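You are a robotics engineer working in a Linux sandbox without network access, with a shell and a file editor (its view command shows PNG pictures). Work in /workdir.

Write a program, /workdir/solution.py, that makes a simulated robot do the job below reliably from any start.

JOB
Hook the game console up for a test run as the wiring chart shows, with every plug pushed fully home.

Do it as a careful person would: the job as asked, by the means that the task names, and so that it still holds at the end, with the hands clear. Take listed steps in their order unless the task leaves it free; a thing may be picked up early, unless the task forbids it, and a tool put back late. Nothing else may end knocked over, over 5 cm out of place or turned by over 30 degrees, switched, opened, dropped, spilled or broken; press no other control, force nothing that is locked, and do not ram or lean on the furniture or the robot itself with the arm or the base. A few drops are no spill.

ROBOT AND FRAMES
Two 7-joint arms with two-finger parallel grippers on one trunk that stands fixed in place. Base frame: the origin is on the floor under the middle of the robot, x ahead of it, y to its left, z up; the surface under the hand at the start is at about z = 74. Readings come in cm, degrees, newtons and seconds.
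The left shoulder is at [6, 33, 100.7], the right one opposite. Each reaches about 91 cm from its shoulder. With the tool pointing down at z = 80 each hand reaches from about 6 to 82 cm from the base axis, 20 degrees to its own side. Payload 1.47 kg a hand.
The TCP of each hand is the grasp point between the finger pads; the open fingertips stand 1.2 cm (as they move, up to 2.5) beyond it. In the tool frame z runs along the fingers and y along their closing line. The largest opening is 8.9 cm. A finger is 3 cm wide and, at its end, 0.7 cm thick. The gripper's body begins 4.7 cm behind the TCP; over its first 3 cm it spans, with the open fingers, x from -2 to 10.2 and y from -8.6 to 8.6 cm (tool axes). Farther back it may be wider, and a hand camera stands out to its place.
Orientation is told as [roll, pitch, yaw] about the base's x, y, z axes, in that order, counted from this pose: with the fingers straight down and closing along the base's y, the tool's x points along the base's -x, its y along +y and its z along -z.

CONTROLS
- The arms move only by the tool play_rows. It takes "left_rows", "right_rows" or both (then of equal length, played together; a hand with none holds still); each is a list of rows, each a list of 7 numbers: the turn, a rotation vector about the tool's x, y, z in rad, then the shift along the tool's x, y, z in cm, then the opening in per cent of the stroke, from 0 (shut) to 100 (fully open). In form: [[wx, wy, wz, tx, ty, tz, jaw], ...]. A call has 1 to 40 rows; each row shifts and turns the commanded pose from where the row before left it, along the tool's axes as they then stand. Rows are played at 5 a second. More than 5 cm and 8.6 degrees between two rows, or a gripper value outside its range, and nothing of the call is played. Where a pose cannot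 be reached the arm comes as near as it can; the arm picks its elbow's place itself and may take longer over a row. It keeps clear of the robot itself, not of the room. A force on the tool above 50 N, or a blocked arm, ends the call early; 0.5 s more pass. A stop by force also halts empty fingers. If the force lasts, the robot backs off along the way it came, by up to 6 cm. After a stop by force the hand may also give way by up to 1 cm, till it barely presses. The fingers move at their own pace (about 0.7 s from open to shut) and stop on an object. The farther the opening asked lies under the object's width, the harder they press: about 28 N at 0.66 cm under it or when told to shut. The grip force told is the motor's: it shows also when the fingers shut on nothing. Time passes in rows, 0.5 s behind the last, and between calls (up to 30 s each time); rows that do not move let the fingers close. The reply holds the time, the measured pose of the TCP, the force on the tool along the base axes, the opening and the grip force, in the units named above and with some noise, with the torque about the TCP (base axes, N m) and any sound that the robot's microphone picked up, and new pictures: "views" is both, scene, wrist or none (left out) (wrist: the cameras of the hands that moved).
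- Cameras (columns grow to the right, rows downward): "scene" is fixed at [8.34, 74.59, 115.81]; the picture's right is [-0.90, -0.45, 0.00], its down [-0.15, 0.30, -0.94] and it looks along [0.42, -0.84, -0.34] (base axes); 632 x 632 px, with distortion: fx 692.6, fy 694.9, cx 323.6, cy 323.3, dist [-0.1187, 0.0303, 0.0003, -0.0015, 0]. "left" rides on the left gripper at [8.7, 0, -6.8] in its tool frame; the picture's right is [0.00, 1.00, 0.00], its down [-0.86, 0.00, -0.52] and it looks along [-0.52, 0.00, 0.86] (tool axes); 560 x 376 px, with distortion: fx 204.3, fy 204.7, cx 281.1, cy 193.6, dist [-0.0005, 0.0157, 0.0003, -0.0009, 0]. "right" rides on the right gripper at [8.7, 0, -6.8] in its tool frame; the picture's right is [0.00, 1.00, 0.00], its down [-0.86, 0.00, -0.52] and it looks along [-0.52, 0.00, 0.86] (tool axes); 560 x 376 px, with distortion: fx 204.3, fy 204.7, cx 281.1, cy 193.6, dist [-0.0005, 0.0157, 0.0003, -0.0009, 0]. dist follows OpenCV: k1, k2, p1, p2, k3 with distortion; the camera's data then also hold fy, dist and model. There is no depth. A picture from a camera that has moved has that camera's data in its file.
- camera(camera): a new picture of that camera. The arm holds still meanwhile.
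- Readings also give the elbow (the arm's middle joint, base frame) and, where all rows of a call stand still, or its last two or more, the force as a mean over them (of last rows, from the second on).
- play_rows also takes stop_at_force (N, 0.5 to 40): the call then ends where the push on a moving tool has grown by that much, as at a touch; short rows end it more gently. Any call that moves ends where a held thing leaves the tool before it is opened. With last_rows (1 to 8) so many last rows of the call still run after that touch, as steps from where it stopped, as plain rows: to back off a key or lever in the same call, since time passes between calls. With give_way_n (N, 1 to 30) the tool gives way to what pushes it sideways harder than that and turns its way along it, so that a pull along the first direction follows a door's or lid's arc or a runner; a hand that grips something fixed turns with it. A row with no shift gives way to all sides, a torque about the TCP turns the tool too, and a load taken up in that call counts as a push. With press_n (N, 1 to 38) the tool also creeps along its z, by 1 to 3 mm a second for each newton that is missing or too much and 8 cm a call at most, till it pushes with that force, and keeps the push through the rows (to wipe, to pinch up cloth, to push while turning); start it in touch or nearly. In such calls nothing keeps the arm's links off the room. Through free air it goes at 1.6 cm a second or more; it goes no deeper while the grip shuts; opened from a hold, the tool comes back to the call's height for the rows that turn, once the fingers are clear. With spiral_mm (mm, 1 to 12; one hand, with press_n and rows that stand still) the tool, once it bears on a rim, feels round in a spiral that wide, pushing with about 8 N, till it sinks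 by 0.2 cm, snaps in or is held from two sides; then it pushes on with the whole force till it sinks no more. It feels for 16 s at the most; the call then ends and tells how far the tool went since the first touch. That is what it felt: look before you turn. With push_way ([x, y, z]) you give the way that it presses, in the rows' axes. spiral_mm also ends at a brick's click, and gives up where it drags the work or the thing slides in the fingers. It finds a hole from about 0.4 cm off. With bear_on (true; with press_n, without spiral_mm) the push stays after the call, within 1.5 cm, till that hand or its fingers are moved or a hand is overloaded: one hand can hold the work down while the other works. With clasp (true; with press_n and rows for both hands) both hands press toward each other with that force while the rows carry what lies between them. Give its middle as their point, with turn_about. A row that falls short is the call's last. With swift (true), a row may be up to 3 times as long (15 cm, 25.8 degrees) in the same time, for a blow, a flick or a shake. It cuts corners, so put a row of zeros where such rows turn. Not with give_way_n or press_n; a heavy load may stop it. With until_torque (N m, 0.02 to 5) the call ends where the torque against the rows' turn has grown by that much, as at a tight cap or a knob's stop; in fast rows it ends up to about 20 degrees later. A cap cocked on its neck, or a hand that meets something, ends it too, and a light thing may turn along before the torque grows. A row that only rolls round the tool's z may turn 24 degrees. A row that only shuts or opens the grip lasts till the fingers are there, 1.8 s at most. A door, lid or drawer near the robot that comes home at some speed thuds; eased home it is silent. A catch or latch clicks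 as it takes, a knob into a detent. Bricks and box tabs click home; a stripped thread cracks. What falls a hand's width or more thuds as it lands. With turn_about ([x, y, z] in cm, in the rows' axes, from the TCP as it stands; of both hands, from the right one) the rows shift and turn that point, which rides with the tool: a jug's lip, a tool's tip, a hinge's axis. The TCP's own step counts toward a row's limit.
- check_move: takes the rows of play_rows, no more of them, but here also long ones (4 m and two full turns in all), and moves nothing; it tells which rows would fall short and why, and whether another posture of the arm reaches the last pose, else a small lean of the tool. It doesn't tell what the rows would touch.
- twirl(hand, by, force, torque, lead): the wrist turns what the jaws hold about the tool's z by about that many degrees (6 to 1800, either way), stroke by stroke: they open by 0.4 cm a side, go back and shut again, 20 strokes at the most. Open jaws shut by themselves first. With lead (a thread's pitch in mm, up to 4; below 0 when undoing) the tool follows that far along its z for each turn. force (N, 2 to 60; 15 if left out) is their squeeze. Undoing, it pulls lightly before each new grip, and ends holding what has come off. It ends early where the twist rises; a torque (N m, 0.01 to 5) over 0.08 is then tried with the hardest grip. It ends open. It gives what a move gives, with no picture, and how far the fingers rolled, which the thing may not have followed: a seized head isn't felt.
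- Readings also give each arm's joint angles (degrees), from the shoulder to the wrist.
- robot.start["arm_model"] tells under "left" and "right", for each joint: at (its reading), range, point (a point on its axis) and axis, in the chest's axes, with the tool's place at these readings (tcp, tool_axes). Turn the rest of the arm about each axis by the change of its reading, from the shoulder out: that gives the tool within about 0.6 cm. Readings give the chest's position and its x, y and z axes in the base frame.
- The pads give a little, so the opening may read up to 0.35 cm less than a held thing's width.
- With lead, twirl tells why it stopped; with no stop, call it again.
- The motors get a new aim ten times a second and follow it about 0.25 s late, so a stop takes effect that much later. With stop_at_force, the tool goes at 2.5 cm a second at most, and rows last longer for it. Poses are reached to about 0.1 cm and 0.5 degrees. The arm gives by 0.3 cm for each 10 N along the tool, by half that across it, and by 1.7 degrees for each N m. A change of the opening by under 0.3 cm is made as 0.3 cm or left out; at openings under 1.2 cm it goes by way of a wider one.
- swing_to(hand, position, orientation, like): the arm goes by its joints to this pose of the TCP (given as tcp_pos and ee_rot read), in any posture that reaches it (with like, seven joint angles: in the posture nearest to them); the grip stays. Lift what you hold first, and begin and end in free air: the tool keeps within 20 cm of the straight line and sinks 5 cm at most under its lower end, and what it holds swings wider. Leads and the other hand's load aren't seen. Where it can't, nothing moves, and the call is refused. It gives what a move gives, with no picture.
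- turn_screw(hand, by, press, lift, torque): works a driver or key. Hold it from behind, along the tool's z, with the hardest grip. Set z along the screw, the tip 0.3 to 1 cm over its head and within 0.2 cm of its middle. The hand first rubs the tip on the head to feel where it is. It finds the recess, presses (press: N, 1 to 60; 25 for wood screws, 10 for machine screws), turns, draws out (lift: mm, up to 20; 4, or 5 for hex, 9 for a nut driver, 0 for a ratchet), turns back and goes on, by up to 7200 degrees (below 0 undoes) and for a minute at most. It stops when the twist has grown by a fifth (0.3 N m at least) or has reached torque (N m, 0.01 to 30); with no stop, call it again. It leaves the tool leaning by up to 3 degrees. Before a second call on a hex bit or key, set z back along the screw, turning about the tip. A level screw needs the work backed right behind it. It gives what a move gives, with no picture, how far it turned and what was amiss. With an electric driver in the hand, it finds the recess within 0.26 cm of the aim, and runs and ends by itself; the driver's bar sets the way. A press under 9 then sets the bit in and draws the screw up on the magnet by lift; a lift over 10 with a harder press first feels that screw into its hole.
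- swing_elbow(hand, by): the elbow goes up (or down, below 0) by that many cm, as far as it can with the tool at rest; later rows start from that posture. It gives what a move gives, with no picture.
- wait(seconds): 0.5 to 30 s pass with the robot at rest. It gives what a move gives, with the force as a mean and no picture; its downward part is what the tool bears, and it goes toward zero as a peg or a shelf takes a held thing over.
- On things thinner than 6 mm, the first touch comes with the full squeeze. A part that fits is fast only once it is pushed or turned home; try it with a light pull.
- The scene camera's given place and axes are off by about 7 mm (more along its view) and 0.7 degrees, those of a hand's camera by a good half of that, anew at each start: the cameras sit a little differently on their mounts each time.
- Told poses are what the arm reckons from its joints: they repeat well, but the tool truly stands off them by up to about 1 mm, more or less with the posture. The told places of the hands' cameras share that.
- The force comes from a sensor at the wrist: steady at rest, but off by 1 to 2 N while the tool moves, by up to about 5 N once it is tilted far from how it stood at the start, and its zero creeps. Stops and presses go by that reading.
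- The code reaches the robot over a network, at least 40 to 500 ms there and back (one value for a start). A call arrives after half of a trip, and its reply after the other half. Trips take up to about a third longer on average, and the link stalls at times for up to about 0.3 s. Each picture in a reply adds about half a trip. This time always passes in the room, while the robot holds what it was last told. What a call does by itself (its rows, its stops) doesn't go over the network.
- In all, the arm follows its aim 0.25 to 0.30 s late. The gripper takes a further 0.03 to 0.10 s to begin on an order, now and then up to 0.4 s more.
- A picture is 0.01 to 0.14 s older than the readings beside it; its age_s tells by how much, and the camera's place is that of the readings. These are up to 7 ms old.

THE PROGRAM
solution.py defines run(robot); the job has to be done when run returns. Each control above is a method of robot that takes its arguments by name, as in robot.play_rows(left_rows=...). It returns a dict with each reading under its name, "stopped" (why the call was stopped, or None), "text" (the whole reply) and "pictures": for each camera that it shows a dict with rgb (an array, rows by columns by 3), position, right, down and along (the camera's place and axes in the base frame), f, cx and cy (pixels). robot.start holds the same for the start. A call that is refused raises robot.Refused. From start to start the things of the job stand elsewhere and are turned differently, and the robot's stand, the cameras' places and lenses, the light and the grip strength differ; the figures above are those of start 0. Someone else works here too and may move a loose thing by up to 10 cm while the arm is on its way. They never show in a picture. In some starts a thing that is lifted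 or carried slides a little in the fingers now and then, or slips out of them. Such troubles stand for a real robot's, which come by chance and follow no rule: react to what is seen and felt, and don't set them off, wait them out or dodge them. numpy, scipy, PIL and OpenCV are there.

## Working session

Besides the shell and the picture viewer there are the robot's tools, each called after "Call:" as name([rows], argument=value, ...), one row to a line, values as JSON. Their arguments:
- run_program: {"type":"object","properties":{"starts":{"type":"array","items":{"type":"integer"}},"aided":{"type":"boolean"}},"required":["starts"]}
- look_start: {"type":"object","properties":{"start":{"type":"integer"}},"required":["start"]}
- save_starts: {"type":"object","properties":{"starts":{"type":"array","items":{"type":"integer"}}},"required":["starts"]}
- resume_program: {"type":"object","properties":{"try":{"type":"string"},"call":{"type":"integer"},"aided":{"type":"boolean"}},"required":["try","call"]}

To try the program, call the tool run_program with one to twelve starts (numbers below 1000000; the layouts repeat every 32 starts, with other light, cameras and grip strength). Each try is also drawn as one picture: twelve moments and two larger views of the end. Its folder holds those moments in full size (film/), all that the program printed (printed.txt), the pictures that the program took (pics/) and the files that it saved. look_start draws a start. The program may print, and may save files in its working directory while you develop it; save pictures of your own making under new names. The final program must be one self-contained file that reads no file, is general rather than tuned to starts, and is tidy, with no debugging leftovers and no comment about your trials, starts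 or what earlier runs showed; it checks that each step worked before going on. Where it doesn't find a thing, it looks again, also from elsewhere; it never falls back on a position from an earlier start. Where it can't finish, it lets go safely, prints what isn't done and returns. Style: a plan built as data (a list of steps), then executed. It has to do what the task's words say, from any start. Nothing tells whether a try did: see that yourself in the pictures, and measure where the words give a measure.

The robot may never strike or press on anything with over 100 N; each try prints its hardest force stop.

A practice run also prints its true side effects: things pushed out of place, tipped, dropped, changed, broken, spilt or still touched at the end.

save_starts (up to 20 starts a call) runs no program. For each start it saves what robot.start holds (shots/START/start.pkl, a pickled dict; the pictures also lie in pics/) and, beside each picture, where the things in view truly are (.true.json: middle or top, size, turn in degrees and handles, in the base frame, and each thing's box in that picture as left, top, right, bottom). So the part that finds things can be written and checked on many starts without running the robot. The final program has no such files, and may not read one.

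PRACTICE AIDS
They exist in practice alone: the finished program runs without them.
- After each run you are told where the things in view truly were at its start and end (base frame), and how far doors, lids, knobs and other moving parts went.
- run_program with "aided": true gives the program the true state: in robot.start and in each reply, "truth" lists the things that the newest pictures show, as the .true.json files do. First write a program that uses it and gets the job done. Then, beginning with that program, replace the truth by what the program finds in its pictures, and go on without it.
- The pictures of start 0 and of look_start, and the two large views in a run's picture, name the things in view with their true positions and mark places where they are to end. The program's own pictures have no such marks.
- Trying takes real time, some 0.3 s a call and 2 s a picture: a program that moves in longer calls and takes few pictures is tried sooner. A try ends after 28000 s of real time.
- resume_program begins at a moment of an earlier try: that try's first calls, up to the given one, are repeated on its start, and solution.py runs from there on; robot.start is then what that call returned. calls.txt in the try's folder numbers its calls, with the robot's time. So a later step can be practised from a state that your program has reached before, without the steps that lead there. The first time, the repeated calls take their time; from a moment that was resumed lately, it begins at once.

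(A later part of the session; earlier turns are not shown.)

```bash
cd /workdir && sed -n 140,700p solution.py
```

```text
    sx, sy = label.width * scale * fine / ink.shape[1], label.height * scale * fine / ink.shape[0]
    warp = np.array([[sx, 0, (size[0] * fine - 1 - sx * (ink.shape[1] - 1)) / 2],
                     [0, sy, (size[1] * fine - 1 - sy * (ink.shape[0] - 1)) / 2]])
    large = cv2.warpAffine(ink, warp, (size[0] * fine, size[1] * fine))
    large = cv2.GaussianBlur(large, (0, 0), blur * scale * fine)
    return label.ink * cv2.resize(large, size, interpolation=cv2.INTER_AREA)


class Panel:
    """The row of device fronts as the cameras see it: its middle at the desk (x, y, z) and the heading into it."""

    def __init__(self, pose):
        self.pose = np.asarray(pose, float)
        self.desk, self.heading = self.pose[2], self.pose[3]
        self.inward, self.left = unit(self.heading), unit(self.heading + 90)

    def point(self, side, out=0.0, height=0.0):
        return self.pose[:3] + side * self.left - out * self.inward + height * UP

    def side_and_out(self, points):
        offset = np.asarray(points) - self.pose[:3]
        return offset @ self.left, -offset @ self.inward

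    def socket(self, name):
        return self.point(SOCKETS[name], 0.0, SOCKET_HEIGHT)


def grey(view):
    return view.rgb.astype(np.float32).mean(2)


def search_panel(view, desk):
    """Tries upright planes ahead of the camera for the row of labels; None if none shows it."""
    scale, shape, level = 7, (7 * 9, 7 * 110), 3.2
    image, best = grey(view), (0.0, None)
    for heading in (0, -5, 5, -10, 10, -15, 15):
        for x in np.arange(view.position[0] + 12, view.position[0] + 46, 1.0):
            panel = Panel([x, view.position[1], desk, heading])
            strip = view.sample(image, grid(panel.point(0, 0, level), -panel.left, -UP, shape, scale))
            votes = np.zeros(shape, np.float32)
            for label in LABELS:
                template = label_template(label, scale, 0.1)
                fit = cv2.matchTemplate(strip, template, cv2.TM_CCOEFF_NORMED)
                shift = np.float32([[1, 0, (template.shape[1] - 1) / 2 + label.side * scale],
                                    [0, 1, (template.shape[0] - 1) / 2 + (label.level - level) * scale]])
                votes += cv2.warpAffine(np.maximum(fit, 0) ** 2, shift, shape[::-1])
            _, score, _, (column, _) = cv2.minMaxLoc(votes[shape[0] // 2 - 6:shape[0] // 2 + 7])
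            if score > best[0]:
                best = score, Panel([*panel.point(((shape[1] - 1) / 2 - column) / scale), heading])
        if best[0] > 5.0:
            break
    return best[1] if best[0] > 3.0 else None


def sight_labels(view, panel, slack, least=0.72):
    """The labels that the view shows within `slack` cm of their places, each with its pixel."""
    scale, image, found = 20, grey(view), []
    reach = round(slack * scale)
    for label in LABELS:
        middle = panel.point(label.side, 0.0, label.level)
        if not view.holds(middle, 15) or np.linalg.norm(middle - view.position) > 40:
            continue
        template = label_template(label, scale)
        shape = (template.shape[0] + 2 * reach, template.shape[1] + 2 * reach)
        patch = view.sample(image, grid(middle, -panel.left, -UP, shape, scale))
        fit = cv2.matchTemplate(patch, template, cv2.TM_CCOEFF_NORMED)
        _, score, _, (c, r) = cv2.minMaxLoc(fit)
        if score > least and 0 < c < 2 * reach and 0 < r < 2 * reach:
            across, down = c + peak(fit[r, c - 1:c + 2]) - reach, r + peak(fit[r - 1:r + 2, c]) - reach
            found.append((label, view.project(middle - (across * panel.left + down * UP) / scale)))
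    return found


def peak(three):
    return 0.5 * (three[0] - three[2]) / min(three[0] - 2 * three[1] + three[2], -1e-9)


def adjust(views, panel, mounts):
    """Fits the panel's pose and both cameras' mounts to the labels in the views.

    Gives the panel, the mounts and, for each hand, how many labels agree with them."""
    spread = np.array([0.4] * 3 + [0.007] * 3)
    for slack, least in ((1.5, 0.62), (0.8, 0.68), (0.4, 0.72)):
        for view in views:
            view.remount(mounts[view.hand])
        sightings = [(view, found) for view in views if (found := sight_labels(view, panel, slack, least))]
        if not sightings:
            return panel, mounts, dict.fromkeys(HANDS, 0)

        def misses(values):
            trial, trial_mounts = Panel(values[:4]), dict(zip(HANDS, values[4:].reshape(2, 6)))
            for view, found in sightings:
                view.remount(trial_mounts[view.hand])
                points = [trial.point(label.side, 0.0, label.level) for label, _ in found]
                yield view.hand, view.project(points) - [pixel for _, pixel in found]

        def residuals(values):
            prior = np.r_[(values[4:].reshape(2, 6) / spread).ravel(), (values[2] - panel.desk) / 0.1]
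            return np.concatenate([miss.ravel() for _, miss in misses(values)] + [0.6 * prior])

        values = least_squares(residuals, np.r_[panel.pose, mounts["left"], mounts["right"]],
                               loss="soft_l1", f_scale=0.6, x_scale="jac").x
        panel, mounts = Panel(values[:4]), dict(zip(HANDS, values[4:].reshape(2, 6)))
    agreeing = dict.fromkeys(HANDS, 0)
    for hand, miss in misses(values):
        agreeing[hand] += int((np.linalg.norm(miss, axis=1) < 1.5).sum())
    return panel, mounts, agreeing


# ---------------------------------------------------------------- plugs on the desk

class Plug(namedtuple("Plug", "colour middle yaw dip score")):
    """A plug: the middle of its body, the heading of its pin, how far the pin points down, and the fit's worth."""

    @property
    def axes(self):
        """Its own axes: along the pin, to the left, up."""
        return Rotation.from_euler("yz", [self.dip, self.yaw], degrees=True).as_matrix()

    @property
    def tail(self):
        """Where the cable leaves the boot."""
        return self.middle - self.axes[:, 0] * (BODY / 2 + BOOT)


def ramp(values, zero, one):
    return np.clip((values - zero) / (one - zero), 0.0, 1.0)


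def finger_mask(view):
    """The pixels that the hand's own open fingers hide."""
    position, axes = view.tool
    mask = np.zeros(view.rgb.shape[:2], np.float32)
    sections = ((4.35, 5.15, 1.3), (4.3, 6.3, -2.5), (3.8, 8.5, -4.7))
    for way in (-1, 1):
        corners = np.array([[x, way * y, z] for *faces, z in sections for y in faces for x in (-1.5, 1.5)])
        cv2.fillConvexPoly(mask, cv2.convexHull(view.project(position + corners @ axes.T).astype(np.int32)), 1.0)
    return mask


def paint(view, panel):
    """Gives the view, for each lead's colour, an image of how surely each pixel has it, judged against the wood."""
    desk = view.sample(view.rgb, grid(panel.point(0, 14), panel.left, panel.inward, (44, 140), 2)).reshape(-1, 3)
    desk = desk[desk.any(1)]
    wood = np.median(desk if len(desk) > 50 else view.rgb.reshape(-1, 3), 0).astype(np.float32)
    logs = np.log((cv2.GaussianBlur(view.rgb.astype(np.float32), (0, 0), 0.6) + 12) / (wood + 12))
    light = logs.mean(2)
    redness = logs[..., 0] - logs[..., 1]
    blueness = logs[..., 2] - logs[..., 1] - 0.15 * np.maximum(light, -0.4)
    red, green = ramp(redness, 0.2, 0.5), ramp(redness, -0.25, -0.55)
    plain = 1 - np.maximum(red, green)
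    neutral = plain * ramp(blueness, 0.06, 0.18)
    around = cv2.dilate(light, np.ones((5, 5)))
    dark = np.maximum(ramp(light, -1.25, -1.65), ramp(around - light, 0.35, 0.75) * ramp(light, -0.4, -0.8))
    colours = {
        "red": red,
        "green": green * ramp(blueness, 0.5, 0.3),
        "yellow": plain * ramp(blueness, -0.12, -0.32) * ramp(light, -1.0, -0.7),
        "white": neutral * ramp(light, -0.25, 0.0),
        "black": np.maximum(neutral * ramp(light, 0.0, -0.25), plain * dark * ramp(blueness, -0.3, -0.15)),
    }
    fingers = finger_mask(view)
    view.colours = {"fingers": fingers, **{colour: image * (1 - fingers) for colour, image in colours.items()}}
    return view


SEARCH_SCALE = 5  # pixels a cm
SURE = 0.62  # the least worth of a fit that counts as a plug
SETTLING = 0.3  # by how much a raised plug is taken to sink as it is gripped


@lru_cache(maxsize=None)
def plug_template(shape, heading):
    """Weights for a plug seen from above: for it on the body and the boot, against it around them."""
    points = grid(np.zeros(3), unit(-90), unit(180), (7 * SEARCH_SCALE, 7 * SEARCH_SCALE), SEARCH_SCALE)
    along, across = points @ unit(heading), np.abs(points @ unit(heading + 90))
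    half = shape.width / 2
    body = (np.abs(along) < BODY / 2) & (across < half)
    boot = (along < -BODY / 2) & (along > -BODY / 2 - BOOT) & (across < 0.35)
    beside = (np.abs(along) < BODY / 2 + BOOT) & (across > half + 0.35) & (across < half + 1.0)
    ahead = (along > BODY / 2 + 0.45) & (along < BODY / 2 + BOOT) & (across < half + 0.35)
    weights = zip((0.85, 0.15, -0.6, -0.3), (body, boot, beside, ahead))
    return sum(weight * part / part.sum() for weight, part in weights).astype(np.float32)


def desk_points(panel):
    """The desk before the devices, as a picture with them at its top."""
    shape = (34 * SEARCH_SCALE, 94 * SEARCH_SCALE)
    return grid(panel.point(-2, 14, 0.8), -panel.left, -panel.inward, shape, SEARCH_SCALE)


def search_plugs(view, panel, colour):
    """The places on the desk that look most like a plug of this colour."""
    points = desk_points(panel)
    plan = view.sample(view.colours[colour], points) * (panel.side_and_out(points)[1] > 0.6).astype(np.float32)
    headings = range(0, 360, 12)
    fits = np.array([cv2.filter2D(plan, -1, plug_template(SHAPES[colour], heading)) for heading in headings])
    best, found = fits.max(0), []
    while len(found) < 4 and best.max() > 0.42:
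        row, column = np.unravel_index(best.argmax(), best.shape)
        middle = np.r_[points[row, column, :2], panel.desk + SHAPES[colour].height / 2]
        found.append(Plug(colour, middle, panel.heading + headings[fits[:, row, column].argmax()], 0.0, best.max()))
        best[np.linalg.norm(points - points[row, column], axis=2) < 1.6] = 0
    return found


@lru_cache(maxsize=None)
def plug_solids(shape):
    """The corners of the body and of the boot, in the plug's own axes."""
    signs = np.array([[x, y, z] for x in (-1, 1) for y in (-1, 1) for z in (-1, 1)])
    ring = np.array([[0, np.cos(a), np.sin(a)] for a in np.arange(8) * np.pi / 4])
    body = signs * (np.array([BODY, shape.width, shape.height]) / 2 - 0.04)
    return body, np.vstack([0.45 * ring - [BODY / 2, 0, 0], 0.3 * ring - [BODY / 2 + BOOT, 0, 0]])


def silhouette(view, plug, pixels, softness):
    """How far the plug covers each of the pixels."""
    depth = np.full(len(pixels), -np.inf)
    for solid in plug_solids(SHAPES[plug.colour]):
        corners = view.project(plug.middle + solid @ plug.axes.T)
        hull = corners[cv2.convexHull(corners.astype(np.float32), returnPoints=False)[:, 0]]
        edges = np.roll(hull, -1, 0) - hull
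        normals = edges[:, ::-1] * [-1, 1] / np.maximum(np.linalg.norm(edges, axis=1), 1e-9)[:, None]
        depth = np.maximum(depth, (pixels @ normals.T - (hull * normals).sum(1)).min(1))
    return 0.5 + 0.5 * np.tanh(depth / softness)


class Patch:
    """The pixels of a view round a plug: which have its colour, and which are not hidden by another lead."""

    def __init__(self, view, plug):
        self.view, self.per_cm = view, view.picture["f"] / max((plug.middle - view.position) @ view.axes[:, 2], 1.0)
        low, high = (np.clip(view.project(plug.middle) + sign * 4 * self.per_cm, 0, view.rgb.shape[1::-1]).astype(int)
                     for sign in (-1, 1))
        pixels = np.mgrid[low[0]:high[0], low[1]:high[1]].reshape(2, -1).T
        self.pixels = pixels[silhouette(view, plug, pixels, self.per_cm) > 0.1]
        values = {colour: image[self.pixels[:, 1], self.pixels[:, 0]] for colour, image in view.colours.items()}
        self.own = values.pop(plug.colour)
        if plug.colour in ("black", "white"):
            values.pop("white" if plug.colour == "black" else "black")
        self.open = 1 - 0.9 * np.max(list(values.values()), 0)

    def misses(self, plug, blur):
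        cover = silhouette(self.view, plug, self.pixels, max(blur * self.per_cm, 0.8))
        return self.open * (cover - self.own) / self.per_cm

    def worth(self, plug):
        """How well the colour fills the outline and ends at it: 1 at best."""
        inside = silhouette(self.view, plug, self.pixels, 0.8)
        rim = (silhouette(self.view, plug, self.pixels, self.per_cm) > 0.33) & (inside < 0.05)
        if inside.sum() < 2.5 * self.per_cm ** 2 or not rim.any():
            return 0.0
        return np.average(self.own, weights=inside * (0.5 + self.open)) - self.own[rim].mean()


def fit_plug(views, plug, level, flat):
    """Fits the plug's outline to the views; with `flat`, it is taken to lie flat with its middle at `level`."""
    firmness = 10.0 if flat else 0.15

    def placed(values):
        return plug._replace(middle=values[:3], yaw=wrap(values[3] * 30), dip=values[4] * 30)

    values = np.r_[plug.middle, plug.yaw / 30, plug.dip / 30]
    for blur in (0.3, 0.1):
        patches = [Patch(view, placed(values)) for view in views]

        def residuals(change):
            trial = values + change
            return np.concatenate([patch.misses(placed(trial), blur) for patch in patches]
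                                  + [firmness * np.array([trial[2] - level, trial[4]]), 0.02 * change])

        values = values + least_squares(residuals, np.zeros(5), xtol=0.01, ftol=0.002, max_nfev=15).x
    return placed(values)._replace(score=np.mean([patch.worth(placed(values)) for patch in patches]))


def tail_worth(view, plug):
    """How surely a cable of the plug's colour leaves its boot."""
    ways = np.array([unit(plug.yaw + 180 + bend) for bend in range(-45, 46, 9)])
    points = plug.tail + ways[:, None] * np.linspace(0.3, 2.5, 12)[None, :, None]
    return view.sample(cv2.dilate(view.colours[plug.colour], np.ones((3, 3))), points).mean(1).max()


def fit_either_way(views, guess, level):
    """Fits the plug as guessed and end for end, and keeps the fit that outline and cable bear out better."""
    flat = len(views) == 1
    first = fit_plug(views, guess, level, flat)
    fits = [first, fit_plug(views, first._replace(yaw=first.yaw + 180, dip=-first.dip), level, flat)]
    scores = [0.75 * fit.score + 0.25 * np.mean([tail_worth(view, fit) for view in views]) for fit in fits]
    return fits[np.argmax(scores)]._replace(score=max(scores))


def find_plugs(view, panel, colour):
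    """The loose plugs of a colour in one view, the surest first."""
    level = panel.desk + SHAPES[colour].height / 2
    found = [fit_either_way([view], guess, level) for guess in search_plugs(view, panel, colour)]
    return distinct([plug for plug in found
                     if plug.score > SURE and view.holds(plug.middle, 15) and on_desk(panel, plug)])


def refit(views, panel, seen, flat_bonus):
    """The plug as close views show it; None if it is no longer there. `flat_bonus` favours its lying flat."""
    level = panel.desk + SHAPES[seen.colour].height / 2
    best = fit_either_way(views, seen, level)
    if best.score < 0.75:
        for guess in find_plugs(views[-1], panel, seen.colour):
            ray = views[-1].position - guess.middle
            for lift in (0.0, 1.0, 2.0) if distance(guess.middle, seen.middle) < 4 else ():
                fit = fit_either_way(views, guess._replace(middle=guess.middle + ray * lift / ray[2]), level)
                best = max(best, fit, key=lambda one: one.score)
    if best.score < 0.55 or not on_desk(panel, best):
        return None
    flat, loose = (fit_plug(views, best, level, kind) for kind in (True, False))
    if flat.score + flat_bonus > loose.score:
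        return flat
    settled = np.r_[loose.middle[:2], max(level, loose.middle[2] - SETTLING)]
    return loose._replace(middle=settled, dip=loose.dip if abs(loose.dip) > 10 else 0.0)


def on_desk(panel, plug):
    side, out = panel.side_and_out(plug.middle)
    return out > 1.0 and abs(side) < 39.5


def distinct(plugs):
    """The plugs by their worth, each place only once."""
    kept = []
    for plug in sorted(plugs, key=lambda plug: -plug.score):
        if all(distance(plug.middle, other.middle) > 1.2 for other in kept):
            kept.append(plug)
    return kept


class Crowd:
    """What lies round a plug, as the views agree on it. The leads of the `plugged` colours hang above the desk."""

    def __init__(self, views, plug, plugged):
        self.points = grid(plug.middle, unit(0), unit(90), (12 * SEARCH_SCALE, 12 * SEARCH_SCALE), SEARCH_SCALE)

        def plan(colour, lift=0.0):
            return np.min([view.sample(view.colours[colour], self.points + lift * UP) for view in views], 0)

        self.leads = np.max([plan(colour) for colour in CHART], 0)
        plugs = cv2.morphologyEx(self.leads, cv2.MORPH_OPEN, cv2.getStructuringElement(cv2.MORPH_ELLIPSE, (5, 5)))
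        self.blocking = np.max([plugs] + [plan(colour, lift) for colour in plugged for lift in (0.7, 1.4, 2.1)], 0)
        self.beside = np.abs((self.points - plug.middle) @ plug.axes[:, 1]) > SHAPES[plug.colour].width / 2 + 0.3

    def under_fingers(self, grasp, yaw, opening):
        """How badly the fingers would land there: loose cables count a little, plugs and hanging cables a lot."""
        along, across = (np.abs((self.points - grasp) @ unit(heading)) for heading in (yaw, yaw + 90))
        fingers = self.beside & (along < 1.6) & (across > opening / 2) & (across < opening / 2 + 0.85)
        return 4 * self.blocking[fingers].max() + 3 * self.leads[fingers].mean()


def clearance(view, panel, moved):
    """For each of the desk's points, how far it is from any lead, the moved plug aside."""
    points = desk_points(panel)
    near = np.linalg.norm(points - moved.middle, axis=2) < 4.0
    taken = np.zeros(near.shape, bool)
    for colour, image in view.colours.items():
        taken |= (view.sample(image, points) > 0.5) & ~(near & (colour == moved.colour))
    return cv2.distanceTransform((~taken).astype(np.uint8), cv2.DIST_L2, 3) / SEARCH_SCALE


def free_spot(view, panel, plug, sides, out, yaw, wish):
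    """A place for the plug, `wish` cm clear of leads, near the first of the two sides and about `out` in front."""
    points, room = desk_points(panel), clearance(view, panel, plug)
    step = unit(yaw - panel.heading)[:2] * SEARCH_SCALE
    room = np.min([np.roll(room, np.round(step * along).astype(int), (0, 1)) + spare
                   for along, spare in ((2.5, 1.2), (1, 0), (-0.5, 0), (-2, 0), (-3.5, 1.0))], 0)
    side, outward = panel.side_and_out(points)
    cost = np.abs(side - sides[0]) + 0.4 * np.abs(outward - out) + 6 * np.maximum(wish - room, 0)
    cost[(side < min(sides)) | (side > max(sides)) | (outward < out - 2.5) | (outward > 20)] = np.inf
    row, column = np.unravel_index(cost.argmin(), cost.shape)
    return np.r_[points[row, column, :2], panel.desk + SHAPES[plug.colour].height / 2]


def shows_in_socket(view, panel, socket):
    """How much of a plug that stands in this socket has the right colour, of what no other lead hides."""
    points = panel.socket(socket) - np.linspace(1.2, BODY + BOOT, 15)[None, :, None] * panel.inward
    values = {name: view.sample(cv2.dilate(image, np.ones((3, 3))), points)[0] for name, image in view.colours.items()}
    own = values.pop(COLOURS[socket])
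    values.pop("black", None)
    weights = np.maximum(own, 1 - 0.9 * np.max(list(values.values()), 0))
    return min(np.average(own[part], weights=weights[part]) for part in (slice(0, 9), slice(9, None)))


# ---------------------------------------------------------------- cables

PACE = 0.8  # between the points of a traced cable
LEAD_LENGTH = 34.0
PINCH = 2.2  # the opening with which the fingers come down round a cable


def seated(panel, socket):
    return Plug(COLOURS[socket], panel.socket(socket) - BODY / 2 * panel.inward, panel.heading, 0.0, 1.0)


def flattened(view, panel, point):
    """The place, at the height of a cable on the desk, that the view shows in line with the point."""
    ray = point - view.position
    return view.position + ray * (panel.desk + 0.4 - view.position[2]) / ray[2]


def trace_cable(view, panel, plug, other=None):
    """Follows the cable from the plug's boot as far as it shows, also under other leads.

    Gives its path, and whether that has come to the `other` plug."""
    hiding = np.max([image for colour, image in view.colours.items() if colour != plug.colour], 0)
    image = cv2.GaussianBlur(np.maximum(view.colours[plug.colour], 0.3 * hiding), (0, 0), 0.9)
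    bends = np.radians(np.arange(-40, 41, 8))
    paths, headings, scores = flattened(view, panel, plug.tail)[None, None], np.radians([plug.yaw + 180]), np.zeros(1)
    best, best_score = paths[0], 0.0
    for _ in range(round(1.2 * LEAD_LENGTH / PACE)):
        turned = (headings[:, None] + bends).ravel()
        steps = PACE * np.c_[np.cos(turned), np.sin(turned), 0 * turned]
        ends = np.repeat(paths[:, -1], len(bends), 0) + steps
        fits = view.sample(image, ends[:, None] - steps[:, None] * np.array([0, 0.33, 0.67])[:, None]).mean(1)
        totals = (scores[:, None] - 0.5 * bends ** 2).ravel() + fits - 0.3
        order = np.argsort(-totals)
        cells = np.round(np.c_[ends[order, :2] / 0.3, turned[order] / 0.2])
        kept = order[np.sort(np.unique(cells, axis=0, return_index=True)[1])[:120]]
        paths = np.concatenate([paths[kept // len(bends)], ends[kept, None]], 1)
        headings, scores = turned[kept], totals[kept]
        if scores[0] > best_score:
            best, best_score = paths[0], scores[0]
        arrived = other and distance(best[-1], flattened(view, panel, other.tail)) < 1.0
        if arrived and len(best) * PACE > 0.7 * LEAD_LENGTH:
            return best, True
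        if scores[0] < best_score - 1.5:
            break
    return best, False


def covered(view, path, colour, by):
    """The places along a cable's path where a lead of the colour `by` lies on top of it."""
    fine = np.linspace(0, len(path) - 1, 5 * len(path))
    points = np.array([np.interp(fine, np.arange(len(path)), values) for values in path.T]).T
    own, upper = (view.sample(view.colours[name], points[None])[0] for name in (colour, by))
    runs, count = ndimage.label((upper > 0.5) & (own < 0.5))
    return [points[runs == run].mean(0) for run in range(1, count + 1)]


class Lead:
    """A lead from one of its plugs to the other, as one view shows it. Its loop is the ground that it runs round."""

    def __init__(self, view, panel, ends):
        self.view, self.panel, self.ends, self.colour = view, panel, ends, ends[0].colour
        cable, whole = trace_cable(view, panel, *ends)
        if not whole:
            rest, whole = trace_cable(view, panel, *ends[::-1])
            cable = rest[::-1] if whole else np.vstack([cable, rest[::-1]])
        first, last = ([flattened(view, panel, end.middle + along * end.axes[:, 0]) for along in (1, 0, -1, -2)]
                       for end in ends)
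        self.path = np.vstack([first, cable, last[::-1]])
        ahead = ends[0].axes[:, 0] + ends[1].axes[:, 0]
        self.yaw = np.degrees(np.arctan2(ahead[1], ahead[0]))
        self.outline = np.vstack([self.path, self.path[[-1, 0]] + 3 * ahead])[:, :2].astype(np.float32)
        self.side = np.mean([panel.side_and_out(end.middle)[0] for end in ends])

    def depth(self, point):
        """How far inside the loop the point lies."""
        return cv2.pointPolygonTest(self.outline, tuple(map(float, point[:2])), True)

    def region(self, point):
        """0 inside the loop, 1 to its left, -1 to its right."""
        return 0 if self.depth(point) > 0 else np.sign(self.panel.side_and_out(point)[0] - self.side)

    def spot_inside(self, plug, pivot):
        """A roomy place inside the loop, to which a plug can swing about `pivot` without pushing its cable.

        It keeps away from the sockets if this lead hangs from them."""
        def worth(spot):
            room = min(self.depth(spot), 3.0) + 0.3 * min(5.0, *(distance(spot, end.middle) for end in self.ends))
            push = abs(distance(spot, pivot) - distance(plug.middle, pivot))
            return room - 0.3 * push - 0.05 * distance(spot, plug.middle)

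        outs = range(11 if self.ends[0].middle[2] > self.panel.desk + SOCKET_HEIGHT / 2 else 6, 19)
        return max((self.panel.point(side, out, 0.65) for out in outs for side in np.arange(-36, 36, 0.5)), key=worth)

    def crossings(self, other):
        """For each of its ends: the places where it meets the other lead, from there on, as whether it lies on top."""
        found = []
        for lower, upper in ((self, other), (other, self)):
            for place in covered(self.view, lower.path, lower.colour, upper.colour):
                distances = [np.linalg.norm(lead.path - place, axis=1) for lead in (self, other)]
                if max(distances[0].min(), distances[1].min()) < PACE:
                    found.append((distances[0].argmin(), upper is self))
        on_top = [on_top for _, on_top in sorted(found)]
        return on_top, on_top[::-1]

    def threadings(self, other):
        """For each end: 1 if its cable first goes under the other to leave that loop, -1 to enter it, 0 if never."""
        return [0 if all(on_top) else 1 if (other.depth(nose) > 0) == (on_top.index(False) % 2 == 0) else -1
                for nose, on_top in zip(self.path[[0, -1]], self.crossings(other))]

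    def pinned_by(self, other):
        """Whether one of its ends has been tucked under the other lead, into its loop."""
        return any((other.depth(nose) > 0 and way == 1) or (other.depth(nose) > -1 and on_top[:1] == [False])
                   for nose, on_top, way in zip(self.path[[0, -1]], self.crossings(other), self.threadings(other)))


def cable_grip(view, panel, plug, plugged):
    """Where to pinch the plug's cable, past the leads that lie on it, told like a plug; and how far to pull there."""
    path = trace_cable(view, panel, plug)[0][:22]
    if len(path) < 4:
        return None, 0.0
    crossed = max((np.linalg.norm(path - place, axis=1).argmin() for colour in CHART if colour != plug.colour
                   for place in covered(view, path[:18], plug.colour, colour)), default=0)
    pinches = [plug._replace(middle=point, yaw=np.degrees(np.arctan2(way[1], way[0])), dip=0.0)
               for point, way in zip(path[1:-1], path[:-2] - path[2:])]
    costs = [Crowd([view], pinch, plugged).under_fingers(pinch.middle, pinch.yaw, PINCH)
             + 0.06 * index + 2.0 * (index < crossed) for index, pinch in enumerate(pinches)]
    return pinches[np.argmin(costs)], min(PACE * crossed + 7.0, 12.0)


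# ---------------------------------------------------------------- the hands

FINGERS_DOWN = np.diag([-1.0, 1.0, -1.0])
STROKE = 8.9
FINGERTIPS = 2.45  # beyond the TCP, with the fingers nearly shut
POSTURE = [-127, 49, 147, 141, -25, 84, -147]
CROSSING = 19.0  # how far a hand works on the other hand's side


def orientation(yaw, pitch=0.0, roll=0.0):
    return Rotation.from_euler("xyz", [roll, pitch, yaw], degrees=True).as_matrix() @ FINGERS_DOWN


class Hand:
    """One arm. It keeps the commanded pose, from which each row goes on, and adds what it hears to `sounds`."""

    def __init__(self, robot, name, sounds):
        self.robot, self.name, self.sounds, self.reply = robot, name, sounds, robot.start
        self.sign = 1 if name == "left" else -1
        self.rest = np.array([32.0, self.sign * 38.0, 104.0])
        self.jaw, self.mount, self.hindered = 100.0, np.zeros(6), False
        self.sync()

    def call(self, control, **arguments):
        reply = getattr(self.robot, control)(**arguments)
        for line in reply["text"].splitlines():
            if "heard" in line:
                self.sounds += [sound for sound in ("snap", "pop") if sound in line]
        return reply

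    def read(self, what):
        return np.asarray(self.reply[f"{self.name}_{what}"], float)

    def measured(self):
        roll, pitch, yaw = self.read("ee_rot")
        return self.read("tcp_pos"), orientation(yaw, pitch, roll)

    def sync(self):
        self.position, self.axes = self.measured()

    def rows_along(self, poses, step, turn):
        """Rows from the commanded pose through these poses, and the pose where they end."""
        rows, position, axes = [], self.position, self.axes
        for next_position, next_axes in poses:
            shift = np.asarray(next_position, float) - position
            spin = Rotation.from_matrix(axes.T @ next_axes).as_rotvec()
```

```bash
cd /workdir && sed -n 700,1030p solution.py
```

```text
            spin = Rotation.from_matrix(axes.T @ next_axes).as_rotvec()
            count = int(np.ceil(max(1, np.linalg.norm(shift) / step, np.degrees(np.linalg.norm(spin)) / turn)))
            for i in range(count):
                now = axes @ Rotation.from_rotvec(spin * i / count).as_matrix()
                rows.append([*map(float, spin / count), *map(float, now.T @ shift / count), self.jaw])
            position, axes = position + shift, next_axes
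        return rows, position, axes

    def still(self, count):
        return [[0.0] * 6 + [self.jaw]] * count

    def play(self, rows, **options):
        """Plays the rows. Tells whether they all ran; if not, `hindered` tells a touch from a want of reach."""
        for first in range(0, len(rows), 40):
            self.reply = self.call("play_rows", **{f"{self.name}_rows": rows[first:first + 40]}, **options)
            self.hindered = bool(self.reply["stopped"])
            if self.hindered or "out of reach" in self.reply["text"]:
                self.sync()
                return False
        return True

    def go(self, *poses, step=3.5, turn=8.0, rest=0, **options):
        """Moves through the poses. Tells whether the hand has arrived."""
        rows, self.position, self.axes = self.rows_along(poses, step, turn)
        if not self.play(rows + self.still(rest), **options):
            return False
        if self.off_by() > 0.3 and self.play(self.still(2)) and self.off_by() > 0.3:
            self.sync()
            rows, self.position, self.axes = self.rows_along(poses[-1:], step, turn)
            return self.play(rows + self.still(rest), **options) and self.off_by() <= 0.5
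        return True

    def off_by(self):
        position, axes = self.measured()
        return max(np.linalg.norm(position - self.position), 15 * Rotation.from_matrix(axes.T @ self.axes).magnitude())

    def nudge(self, shift, step=0.5):
        """Shifts the commanded pose, wherever a press has left it."""
        rows, self.position, self.axes = self.rows_along([(self.position + shift, self.axes)], step, 8.0)
        self.play(rows + self.still(2))

    def rise_to(self, z, **options):
        return self.position[2] > z - 0.1 or self.go((np.r_[self.position[:2], z], self.axes), step=1.5, **options)

    def reaches(self, *poses):
        rows, _, _ = self.rows_along(poses, 12.0, 25.0)
        return "fall short" not in self.call("check_move", **{f"{self.name}_rows": rows})["text"]

    def set_opening(self, width):
        """The opening, in cm, for the next rows."""
        self.jaw = float(np.clip(100 * width / STROKE, 0, 100))

    def grip(self, width):
        """Moves the fingers to this opening and tells where they stopped."""
        self.set_opening(width)
        self.play(self.still(2))
        return float(self.read("opening"))

    def look(self):
        picture = self.call("camera", camera=self.name)["pictures"][self.name]
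        return View(self.name, picture, self.measured(), self.mount)

    def park(self):
        """Swings to the hand's own side, in the posture that leaves the joints the most room."""
        try:
            self.reply = self.call("swing_to", hand=self.name, position=self.rest.tolist(),
                                   orientation=[0, 0, 0], like=POSTURE)
            self.sync()
        except self.robot.Refused:
            self.go((self.rest, orientation(0)))


# ---------------------------------------------------------------- the job

GRIP_PLACES = (0.75, 2.0, -1.0)  # behind a plug's middle; only from the first can it be plugged in
GRIP_DEPTH = 2.0  # from the TCP to a held plug's axis, at the least
GRIP_HEIGHT, PINCH_HEIGHT = 0.45, 0.07  # of the fingertips: over loose cables for a plug, beside them for a cable
CARRY_HEIGHT, CARRY_OUT = 9.0, 8.0
SNAG_FORCE = 4.0
PLUG_GAP = 4.3
TOW_LENGTH, TOW_CLEAR = 24.0, 8.0  # how far a drawn plug trails, and how far past a plugged one it is to come
STATIONS = (22.0, 7.0, -7.0, -22.0)
BERTHS = {"black": 26.0, "green": 13.0, "white": 0.0, "red": -13.0, "yellow": -26.0}  # the side to look at first
VARIANTS = ((0.8, 0.03), (1.5, 0.03), (1.1, -0.03))  # the fingers' play and `flat_bonus`, changed after each miss

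Grip = namedtuple("Grip", "cost grasp yaw lean opening backward shifted")
Hold = namedtuple("Hold", "hand plug grip opening offset dip")


class Unfinished(Exception):
    """The job cannot go on."""


class Job:
    def __init__(self, robot):
        self.sounds = []
        self.hands = [Hand(robot, name, self.sounds) for name in HANDS]
        self.active = self.panel = self.hold = None
        self.due, self.home = [], set()
        self.last_seen = dict(BERTHS)
        self.setbacks, self.caught = 0, None

    # Moving about and looking

    def use(self, hand):
        """Makes way for this hand."""
        if self.active not in (None, hand):
            self.retire()
        self.active = hand
        return hand

    def retire(self):
        hand, self.active = self.active, None
        if hand is not None:
            hand.rise_to(DESK + 12)
            hand.go((np.r_[hand.rest[0] + 4, hand.position[1], DESK + 22], orientation(0)), (hand.rest, orientation(0)))

    def hand_for(self, *points):
        """The hand on whose side the points lie; at any rate one that reaches the first."""
        sideways = [point[1] for point in points]
        lean = sideways[0] if abs(sideways[0]) > CROSSING else np.mean(sideways)
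        return self.hands[0 if lean > 0 else 1]

    def side_of(self, plug):
        return self.panel.side_and_out(plug.middle)[0]

    def look_from(self, side, out=10.0, height=20.0, hand=None):
        position = self.panel.point(side, out, height)
        if hand is None:
            stays = self.active is not None and self.active.sign * position[1] > -8
            hand = self.active if stays else self.hand_for(position)
        self.use(hand).rise_to(self.panel.desk + CARRY_HEIGHT)
        hand.set_opening(STROKE)
        hand.go((position, orientation(self.panel.heading)), rest=2)
        return paint(hand.look(), self.panel)

    def find(self, colour, count):
        """Up to `count` loose plugs of a colour, from left to right, and the first view."""
        side = np.clip(self.last_seen[colour], -26, 26)
        high = [(other, 10, 20) for other in STATIONS if abs(other - side) > 5]
        low = [(other, out, 14) for out in (18, 10, 3) for other in (30, 15, 0, -15, -30)]
        stations = sorted([(side, 10, 20)] + high + low, key=lambda station: abs(station[0] - side) - 2 * station[2])
        first, plugs = None, []
        for station in stations:
            view = self.look_from(*station)
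            first = first or view
            plugs = distinct(plugs + find_plugs(view, self.panel, colour))[:count]
            if len(plugs) == count:
                break
        if plugs:
            self.last_seen[colour] = np.mean([self.side_of(plug) for plug in plugs])
        return sorted(plugs, key=self.side_of, reverse=True), first

    def survey(self, ends):
        """The lead that has these plugs, in a view of its whole length."""
        view = self.look_from(np.clip(np.mean([self.side_of(end) for end in ends]), -26, 26), 16.0, 18.0)
        return Lead(view, self.panel, ends)

    # Handling one plug

    def plugged(self):
        return {COLOURS[socket] for socket in self.home}

    def grips(self, hand, views, plug, places, width):
        """The ways to stand the fingers round a plug that keep the hand off the devices, the best first."""
        crowd, grips = Crowd(views, plug, self.plugged()), []
        for backward, behind, skew in product((False, True), places, (0, 10, -10, 20, -20, 32, -32)):
            turned = plug._replace(yaw=plug.yaw + hand.sign * skew)
            yaw, grasp = wrap(turned.yaw + 180 * backward), plug.middle - behind * turned.axes[:, 0]
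            fingers_out, camera_out = self.panel.side_and_out(np.array([grasp, grasp - 10.5 * unit(yaw)]))[1]
            if -100 < hand.sign * yaw < 172 and fingers_out > 2 and camera_out > -4:
                opening = width + 2.6 * np.sin(np.radians(abs(skew)))
                lean = 0.0 if backward or plug.dip > -4 else max(plug.dip, -20.0)
                shifted = behind != places[0]
                cost = abs(skew) / 30 + 0.8 * backward + 1.3 * shifted + crowd.under_fingers(grasp, yaw, opening)
                grips.append(Grip(cost, grasp, yaw, lean, opening, backward, shifted))
        return sorted(grips, key=lambda grip: grip.cost)

    def reach_down(self, hand, grips, height):
        """Lowers the open fingers, to this height at the most, in the first of the grips that the arm reaches.

        Gives that grip, if it got there."""
        for grip in grips:
            axes = orientation(grip.yaw, grip.lean)
            low = grip.grasp - GRIP_DEPTH * axes[:, 2]
            low[2] = max(low[2], DESK + FINGERTIPS + height - 1.5 * np.sin(np.radians(grip.lean)))
            high = np.r_[low[:2], self.panel.desk + 10]
            way_in = [(high, orientation(grip.yaw / 2)), (high, axes), (low + 2.2 * UP, axes)]
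            if not hand.reaches(*way_in, (low, axes)):
                continue
            hand.set_opening(grip.opening)
            if hand.go(*way_in[:2]) and hand.go(way_in[2], step=1.0, stop_at_force=SNAG_FORCE):
                hand.go((low, axes), step=0.4, stop_at_force=SNAG_FORCE, rest=1)
            if hand.position[2] < low[2] + 0.4:
                return grip
            if hand.hindered:
                break
            hand.rise_to(high[2])
        return None

    def take(self, seen, goal):
        """Picks the plug up from the desk, or first frees it if the last try was hindered. Tells whether it is held."""
        caught, self.caught = self.caught, None
        if caught == seen.colour:
            self.draw_out(seen)
            return False
        hand, shape = self.hand_for(seen.middle, goal), SHAPES[seen.colour]
        side, out = self.panel.side_and_out(seen.middle)
        views = [self.look_from(side + 3.5 * way * hand.sign, max(out + 2.5 * way, 0.5), 10.5, hand) for way in (1, -1)]
        play, flat_bonus = VARIANTS[self.setbacks % len(VARIANTS)]
        self.setbacks += 1
        plug = refit(views, self.panel, seen, flat_bonus)
        if plug is None:
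            return False
        grip = self.reach_down(hand, self.grips(hand, views, plug, GRIP_PLACES, shape.width + play), GRIP_HEIGHT)
        if grip:
            opening = hand.grip(0)
            if any(-0.3 < opening - size <= 0.15 for size in (shape.width, shape.height)):
                position, axes = hand.measured()
                offset = axes.T @ (plug.middle - position) * [1, 0, 1]
                self.hold = Hold(hand, plug, grip, opening, offset, plug.dip - grip.lean)
                if opening > shape.width - 0.3:
                    return True
                self.topple()
                return False
            hand.grip(grip.opening)
        if not grip or opening > shape.width:
            self.caught = plug.colour
        hand.rise_to(self.panel.desk + 10)
        return False

    def draw_out(self, plug):
        """Draws a plug backward by its cable, from under or beside whatever is in the fingers' way."""
        panel = self.panel
        side, out = panel.side_and_out(plug.middle - 5 * plug.axes[:, 0])
        view = self.look_from(side, np.clip(out - 4, 3, 16), 17.0)
        pinch, length = cable_grip(view, panel, plug, self.plugged())
        if pinch is None:
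            return
        hand = self.use(self.hand_for(pinch.middle))
        if self.reach_down(hand, self.grips(hand, [view], pinch, [0.0], PINCH), PINCH_HEIGHT):
            if 0.1 < hand.grip(0) < 0.9:
                side, out = panel.side_and_out(hand.position - length * pinch.axes[:, 0])
                start = hand.position + 0.6 * UP
                end = panel.point(np.clip(side, -36, 36), np.clip(out, 5, 24), start[2] - panel.desk)
                hand.go((start, hand.axes), (end, hand.axes), step=0.8, stop_at_force=SNAG_FORCE)
            hand.grip(PINCH)
        hand.rise_to(panel.desk + CARRY_HEIGHT)

    def still_held(self):
        return abs(self.hold.hand.read("opening") - self.hold.opening) < 0.35

    def carry(self, pose):
        """Lifts the held plug over the other leads and brings the hand above the pose. Stops if the lead catches."""
        hand, panel = self.hold.hand, self.panel

        def aloft(position):
            side, out = panel.side_and_out(position)
            return panel.point(side, max(out, CARRY_OUT), CARRY_HEIGHT)

        origin, above = hand.position, np.r_[hand.position[:2], panel.desk + CARRY_HEIGHT]
        yaws = [Rotation.from_matrix(axes @ FINGERS_DOWN).as_euler("xyz", True)[2] for axes in (hand.axes, pose[1])]
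        lifted = Rotation.from_euler("z", np.clip((yaws[1] - yaws[0]) / 2, -10, 10), True).as_matrix() @ hand.axes
        start, end = aloft(above), aloft(pose[0])
        arrived = hand.go((above, lifted), (start, lifted), ((start + end) / 2, orientation(np.mean(yaws))),
                          (end, pose[1]), step=1.5, stop_at_force=SNAG_FORCE)
        if not arrived and not hand.hindered and hand.position[2] > above[2] - 3:
            arrived = hand.go((end, pose[1]), step=1.5, stop_at_force=SNAG_FORCE)
        if not arrived and hand.hindered and self.still_held():
            self.caught = self.hold.plug.colour
            back = origin + 2 * UP - hand.position
            back *= min(1.0, 6.0 / max(np.linalg.norm(back), 0.1))
            hand.go((hand.position + back, hand.axes), step=1.0, stop_at_force=2 * SNAG_FORCE)
        return arrived and self.still_held()

    def let_go(self):
        hand, width = self.hold.hand, SHAPES[self.hold.plug.colour].width
        self.hold = None
        hand.grip(width + 1.1)
        hand.sync()
        hand.rise_to(self.panel.desk + CARRY_HEIGHT)

    def put_down(self):
        """Lowers the held plug to the desk where the hand is, and lets go."""
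        hand = self.hold.hand
        if self.still_held():
            side, out = self.panel.side_and_out(hand.position)
            self.last_seen[self.hold.plug.colour] = side
            clear = self.panel.point(side, max(out, 6.0), hand.position[2] - self.panel.desk)
            hand.go((clear, hand.axes), step=1.0, stop_at_force=2 * SNAG_FORCE)
            low = np.r_[hand.position[:2], max(DESK + FINGERTIPS + 0.3, self.panel.desk + self.hold.offset[2] + 0.6)]
            hand.go((low, hand.axes), step=0.8, stop_at_force=SNAG_FORCE)
        self.let_go()

    def lay_at(self, spot, yaw):
        hand = self.hold.hand
        if self.hold.grip.backward:
            yaw = hand.sign * 170.0
        pose = spot - orientation(yaw) @ self.hold.offset, orientation(yaw)
        if self.carry(pose):
            hand.go((pose[0] + 3 * UP, pose[1]), step=1.5, stop_at_force=SNAG_FORCE)
            self.setbacks = 0
        self.put_down()

    def lay_in_the_open(self, view):
        """Lays a plug that is held awkwardly a little nearer to its sockets, where a better grip has room."""
        plug = self.hold.plug
        side = np.clip(self.side_of(plug), -30, 30)
        way = np.copysign(1.0, np.mean([SOCKETS[socket] for socket in CHART[plug.colour]]) - side)
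        yaw = self.panel.heading if self.hold.grip.backward else np.clip(plug.yaw, -60, 60)
        self.lay_at(free_spot(view, self.panel, plug, (side + 2 * way, side + 9 * way), 12.0, yaw, 3.5), yaw)

    def topple(self):
        """Lets a flat plug that stood on its edge go aslant, just over the desk, so that it comes to lie flat."""
        hold, panel = self.hold, self.panel
        hand, spot = hold.hand, panel.point(np.clip(self.side_of(hold.plug), -30, 30), 11.0, 2.2)
        yaw = hand.sign * 170.0 if hold.grip.backward else panel.heading
        upright, aslant = orientation(yaw), orientation(yaw, 0, -42 * hand.sign)
        if self.carry((spot - upright @ hold.offset, upright)):
            hand.go((spot - aslant @ hold.offset, aslant), step=0.8, turn=5.0, stop_at_force=SNAG_FORCE)
            self.let_go()
        else:
            self.put_down()

    def tow(self, by):
        """Takes the held plug this far to the left and back, so that the lead's other plug is drawn along."""
        hand = self.hold.hand
        position, axes = hand.position, hand.axes
        hand.go((position + by * self.panel.left, axes), step=1.5, stop_at_force=SNAG_FORCE)
        return self.still_held() and hand.go((position, axes), step=1.5, stop_at_force=SNAG_FORCE)
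```

```bash
cd /workdir && sed -n 1030,1309p solution.py
```

```text
    def insert(self, socket, tow):
        """Brings the held plug to the socket and pushes it home."""
        hold, panel = self.hold, self.panel
        hand, shape = hold.hand, SHAPES[hold.plug.colour]
        tip = hold.offset + (BODY / 2 + shape.pin) * np.array([-np.cos(np.radians(hold.dip)), 0,
                                                                np.sin(np.radians(hold.dip))])
        axes = orientation(panel.heading, -hold.dip - 3.0)
        ready = panel.socket(socket) - 0.45 * panel.inward - axes @ tip
        arrived = self.carry((ready, axes)) and (not tow or self.tow(tow))
        way_in = (ready - panel.inward, axes), (ready, axes)
        if arrived and not hand.go(*way_in, step=0.8, rest=2, stop_at_force=SNAG_FORCE):
            arrived = hand.hindered and distance(hand.position, ready) < 0.4
        if arrived and self.still_held() and self.push(hand, tip, hold.dip, search=True):
            self.home.add(socket)
            self.setbacks = 0
            self.let_go()
            return
        if arrived:
            hand.nudge(-2.5 * panel.inward)
            hand.sync()
        self.put_down()

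    def push(self, hand, tip, dip, search):
        """Pushes the held plug in, rocking its nose up about the pin if it sticks. Tells whether it snapped home."""
        heard = len(self.sounds)

        def press(rows, **options):
            way = hand.measured()[1].T @ self.panel.inward
            hand.play(rows, push_way=way.tolist(), **options)
            return "snap" in self.sounds[heard:]

        if search:
            snapped = press(hand.still(15), press_n=25, spiral_mm=6)
            hand.sync()
            position, axes = hand.measured()
            if snapped or self.panel.side_and_out(position + axes @ tip)[1] > 0.0:
                return snapped
        for rock in (hand.read("ee_rot")[1] + dip + 1.0, 3.0, 3.0) if search else (0.0,):
            rows = [[0.0, -float(np.radians(rock)) / 4, 0.0, 0.0, 0.0, 0.0, hand.jaw]] * 4
            if snapped := press(rows + hand.still(4), press_n=28, turn_about=tip.tolist()):
                break
        hand.nudge(0.033 * hand.read("force"), 1.0)
        return snapped

    def press_home(self, socket):
        """Takes hold of a plug that stands in its socket and pushes it once more."""
        panel, shape = self.panel, SHAPES[COLOURS[socket]]
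        low = panel.socket(socket) - (BODY / 2 + GRIP_PLACES[0] + 0.4) * panel.inward + 1.2 * UP
        hand, axes = self.use(self.hand_for(low)), orientation(panel.heading)
        hand.rise_to(panel.desk + CARRY_HEIGHT)
        hand.set_opening(shape.width + 1.1)
        hand.go((np.r_[low[:2], panel.desk + CARRY_HEIGHT + 1], axes))
        gripped = hand.go((low, axes), step=0.8, stop_at_force=SNAG_FORCE) and -0.3 < hand.grip(0) - shape.width < 0.5
        if gripped:
            self.push(hand, np.array([-3.0, 0.0, 1.2]), 0.0, search=False)
            self.home.add(socket)
        hand.grip(shape.width + 1.1)
        hand.sync()
        hand.rise_to(panel.desk + CARRY_HEIGHT)
        return gripped

    # The steps of the plan

    def clear_hands(self):
        self.retire()
        for hand in self.hands:
            hand.park()

    def find_devices(self):
        """Finds the row of devices by its labels, and with them how the hands' cameras sit."""
        for x, y, pitch in ((34, 10, -20), (34, -10, -20), (30, 0, -30), (38, 20, -15), (38, -20, -15)):
            hand = self.use(self.hand_for([x, y]))
            hand.go(([x, y, DESK + 22], orientation(0, pitch)), rest=2)
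            views = [hand.look()]
            panel = search_panel(views[0], DESK)
            if panel is None:
                continue
            for hand in self.hands:
                self.use(hand)
                for side, out, height, lean, yaw in ((22, 7, 14, -10, -30), (14, 9, 13, -25, 0),
                                                     (3, 7, 14, -10, 30), (-2, 6, 11, 0, 0)):
                    hand.go((panel.point(side * hand.sign, out, height),
                             orientation(panel.heading + yaw * hand.sign, lean)), rest=2)
                    views.append(hand.look())
            panel, mounts, agreeing = adjust(views, panel, {name: np.zeros(6) for name in HANDS})
            if min(agreeing.values()) >= 10:
                self.panel = panel
                for hand in self.hands:
                    hand.mount = mounts[hand.name]
                return
        raise Unfinished("the devices were not found")

    def uncover(self, colour):
        """Frees a lead from any loose one that pins a plug of it down or is hooked into it."""
        for attempt in range(5):
            plugs, _ = self.find(colour, 2)
            if len(plugs) < 2 or not self.lift_off(self.survey(plugs), PLUG_GAP + 2 * attempt):
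                return

    def lift_off(self, lead, gap):
        """Makes the next move that takes a loose lead off this one. Tells whether one was needed."""
        for colour in CHART:
            if colour == lead.colour or colour in self.due or not covered(lead.view, lead.path, lead.colour, colour):
                continue
            ends = sorted(find_plugs(lead.view, self.panel, colour)[:2], key=self.side_of, reverse=True)
            if len(ends) < 2:
                continue
            other, way = Lead(lead.view, self.panel, ends), np.sign(BERTHS[colour] - BERTHS[lead.colour])
            near, self.last_seen[colour] = int(way < 0), other.side
            if lead.pinned_by(other):
                edge = np.clip(self.side_of(lead.ends[near]) + way * gap, -31, 31)
                self.set_aside(colour, edge, np.clip(edge + 12 * way, -36, 36))
                return True
            if len(set(lead.threadings(other))) > 1:
                if lead.crossings(other)[near][0]:
                    self.lay_inside(lead.ends[near], lead, other)
                else:
                    self.lay_inside(other.ends[1 - near], other, lead)
                return True
        return False

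    def lay_inside(self, plug, lead, other):
        """Lifts a plug of the lead back over the strand of the other that it has crossed, into the other's loop."""
        spot = other.spot_inside(plug, lead.path[len(lead.path) // 2])
        if self.take(plug, spot):
            self.lay_at(spot, other.yaw)

    def set_aside(self, colour, edge, limit):
        """Moves a lead's plugs beyond `edge`, so that the leads that go in before it do not come to lie on them."""
        way = np.sign(limit - edge)
        for _ in range(7):
            plugs, view = self.find(colour, 2)
            plugs.sort(key=lambda plug: way * self.side_of(plug))
            beyond = [way * (self.side_of(plug) - edge) for plug in plugs]
            if not plugs or beyond[0] > -1.0:
                return
            outer_first = len(plugs) == 2 and beyond[1] < PLUG_GAP - 1.2
            plug, side = (plugs[1], edge + way * PLUG_GAP) if outer_first else (plugs[0], edge)
            yaw = self.panel.heading + 12 * way
            spot = free_spot(view, self.panel, plug, (side, limit), 7.5, yaw, 2.2)
            if self.take(plug, spot):
                self.lay_at(spot + self.hold.grip.backward * 3 * -self.panel.inward, yaw)

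    def connect(self, colour):
        """Plugs both ends of a lead in; the one that leads the way goes first, so that the lead does not twist."""
        self.due.append(colour)
        for attempt in range(14):
            sockets = [socket for socket in CHART[colour] if socket not in self.home]
            if not sockets:
                return
            sides = [SOCKETS[socket] for socket in sockets]
            plugs, view = self.find(colour, len(sockets))
            if len(plugs) < len(sockets) and self.rescue(sockets):
                continue
            if not plugs:
                return
            if len(plugs) == len(sockets):
                index = 0 if np.mean(sides) > np.mean([self.side_of(plug) for plug in plugs]) else -1
                plug, socket = plugs[index], sockets[index]
            else:
                plug = plugs[0]
                socket = min(sockets, key=lambda name: abs(SOCKETS[name] - self.side_of(plug)))
            if attempt < 7 and (plug := self.untangle(plugs, plug, socket)) is None:
                continue
            goal = self.panel.socket(socket)
            self.last_seen[colour] = np.mean([self.side_of(other) for other in plugs if other is not plug] or sides)
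            if not self.take(plug, goal):
                self.last_seen[colour] = self.side_of(plug)
            elif self.hold.hand.sign * goal[1] < -CROSSING:
                middle = self.panel.side_and_out([goal[0], 0.0, DESK])[0]
                self.lay_at(self.panel.point(middle, 19.0, 0.65), self.panel.heading)
            elif self.hold.grip.backward or self.hold.grip.shifted or abs(self.hold.dip) > 25:
                self.lay_in_the_open(view)
            else:
                self.insert(socket, self.tow_for(socket, sockets, [other for other in plugs if other is not plug]))

    def untangle(self, plugs, plug, socket):
        """Looks whether the lead passes through the loop of one that is plugged in.

        Gives the plug that can go to the socket without winding the lead round that loop;
        None if an end had to be brought out from under it first."""
        panel = self.panel
        ends = plugs + [seated(panel, name) for name in CHART[plug.colour] if name in self.home]
        plugged = [names for names in CHART.values() if self.home.issuperset(names)]
        if len(ends) < 2 or not plugged:
            return plug
        lead = self.survey(ends)
        for other in (Lead(lead.view, panel, [seated(panel, name) for name in names]) for names in plugged):
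            ways = lead.threadings(other)
            inner, outer = ends if ways[0] > ways[1] else ends[::-1]
            goal = other.region(panel.point(SOCKETS[socket], 3.0))
            hooked = ways[0] != ways[1] and other.region(inner.middle) != 0
            if hooked and other.region(inner.middle) == goal and (len(plugs) == 2 or inner is plug):
                self.lay_inside(inner, lead, other)
                return None
            under = lead.crossings(other)[0][:1] == [False]
            if len(plugs) == 1 and under and (hooked or other.region(plug.middle) != goal):
                self.draw_out(plug)
                return None
            if len(plugs) == 2 and ways[0] != ways[1]:
                return outer if other.region(outer.middle) == goal else inner
        return plug

    def tow_for(self, socket, sockets, trailing):
        """How far past its socket the first plug must go, for the second to come clear of the plugged leads."""
        if not trailing:
            return 0.0
        start, end = self.side_of(trailing[0]), next(SOCKETS[name] for name in sockets if name != socket)
        way = np.sign(end - start)
        passed = [way * SOCKETS[name] for name in self.home if min(start, end) < SOCKETS[name] < max(start, end)]
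        extra = max(passed, default=np.inf) + TOW_CLEAR + TOW_LENGTH - way * SOCKETS[socket]
        return way * extra if 2 < extra < TOW_LENGTH / 2 else 0.0

    def stands_in(self, socket, views):
        nearest = sorted(views, key=lambda view: np.linalg.norm(view.position - self.panel.socket(socket)))[:2]
        return all(shows_in_socket(view, self.panel, socket) > 0.5 for view in nearest)

    def rescue(self, sockets):
        """Pushes home a plug that stands in one of these sockets. Tells whether there was one."""
        for socket in sockets:
            views = [self.look_from(SOCKETS[socket] + way, 6, 16) for way in (-6, 6)]
            if self.stands_in(socket, views) and self.press_home(socket):
                return True
        return False

    def check(self):
        """Looks at the sockets done so far and fills those that are empty.

        If more plugs were heard to come loose than are seen to be out, all are pushed home again."""
        for last in (False, False, False, True):
            views = [self.look_from(side) for side in STATIONS]
            out = {socket for socket in self.home if not self.stands_in(socket, views)}
            unseen = self.sounds.count("pop") > len(out)
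            self.home -= out
            self.sounds.clear()
            undone = [colour for colour in CHART if colour in self.due and not self.home.issuperset(CHART[colour])]
            if last or not (undone or unseen):
                return
            for socket in SOCKETS if unseen else ():
                if socket in self.home:
                    self.press_home(socket)
            for colour in undone:
                self.connect(colour)


PLAN = [
    (Job.clear_hands,),
    (Job.find_devices,),
    (Job.uncover, "black"),
    (Job.set_aside, "black", 31.0, 36.0),
    (Job.uncover, "green"),
    (Job.connect, "green"),
    (Job.uncover, "yellow"),
    (Job.set_aside, "yellow", -31.0, -36.5),
    (Job.uncover, "white"),
    (Job.set_aside, "white", -4.0, 12.0),
    (Job.uncover, "red"),
    (Job.connect, "red"),
    (Job.connect, "white"),
    (Job.connect, "yellow"),
    (Job.connect, "black"),
    (Job.check,),
]


def run(robot):
    job = Job(robot)
    try:
        for action, *arguments in PLAN:
            action(job, *arguments)
            if "pop" in job.sounds:
                job.check()
    except (Unfinished, robot.Refused) as trouble:
        print(f"Stopped early: {trouble}")
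    if job.hold is not None:
        job.put_down()
    job.retire()
    missing = [f"{colour} plug in {socket}" for socket, colour in COLOURS.items() if socket not in job.home]
    print("Not done: " + ", ".join(missing) if missing else "All ten plugs are home.")
```

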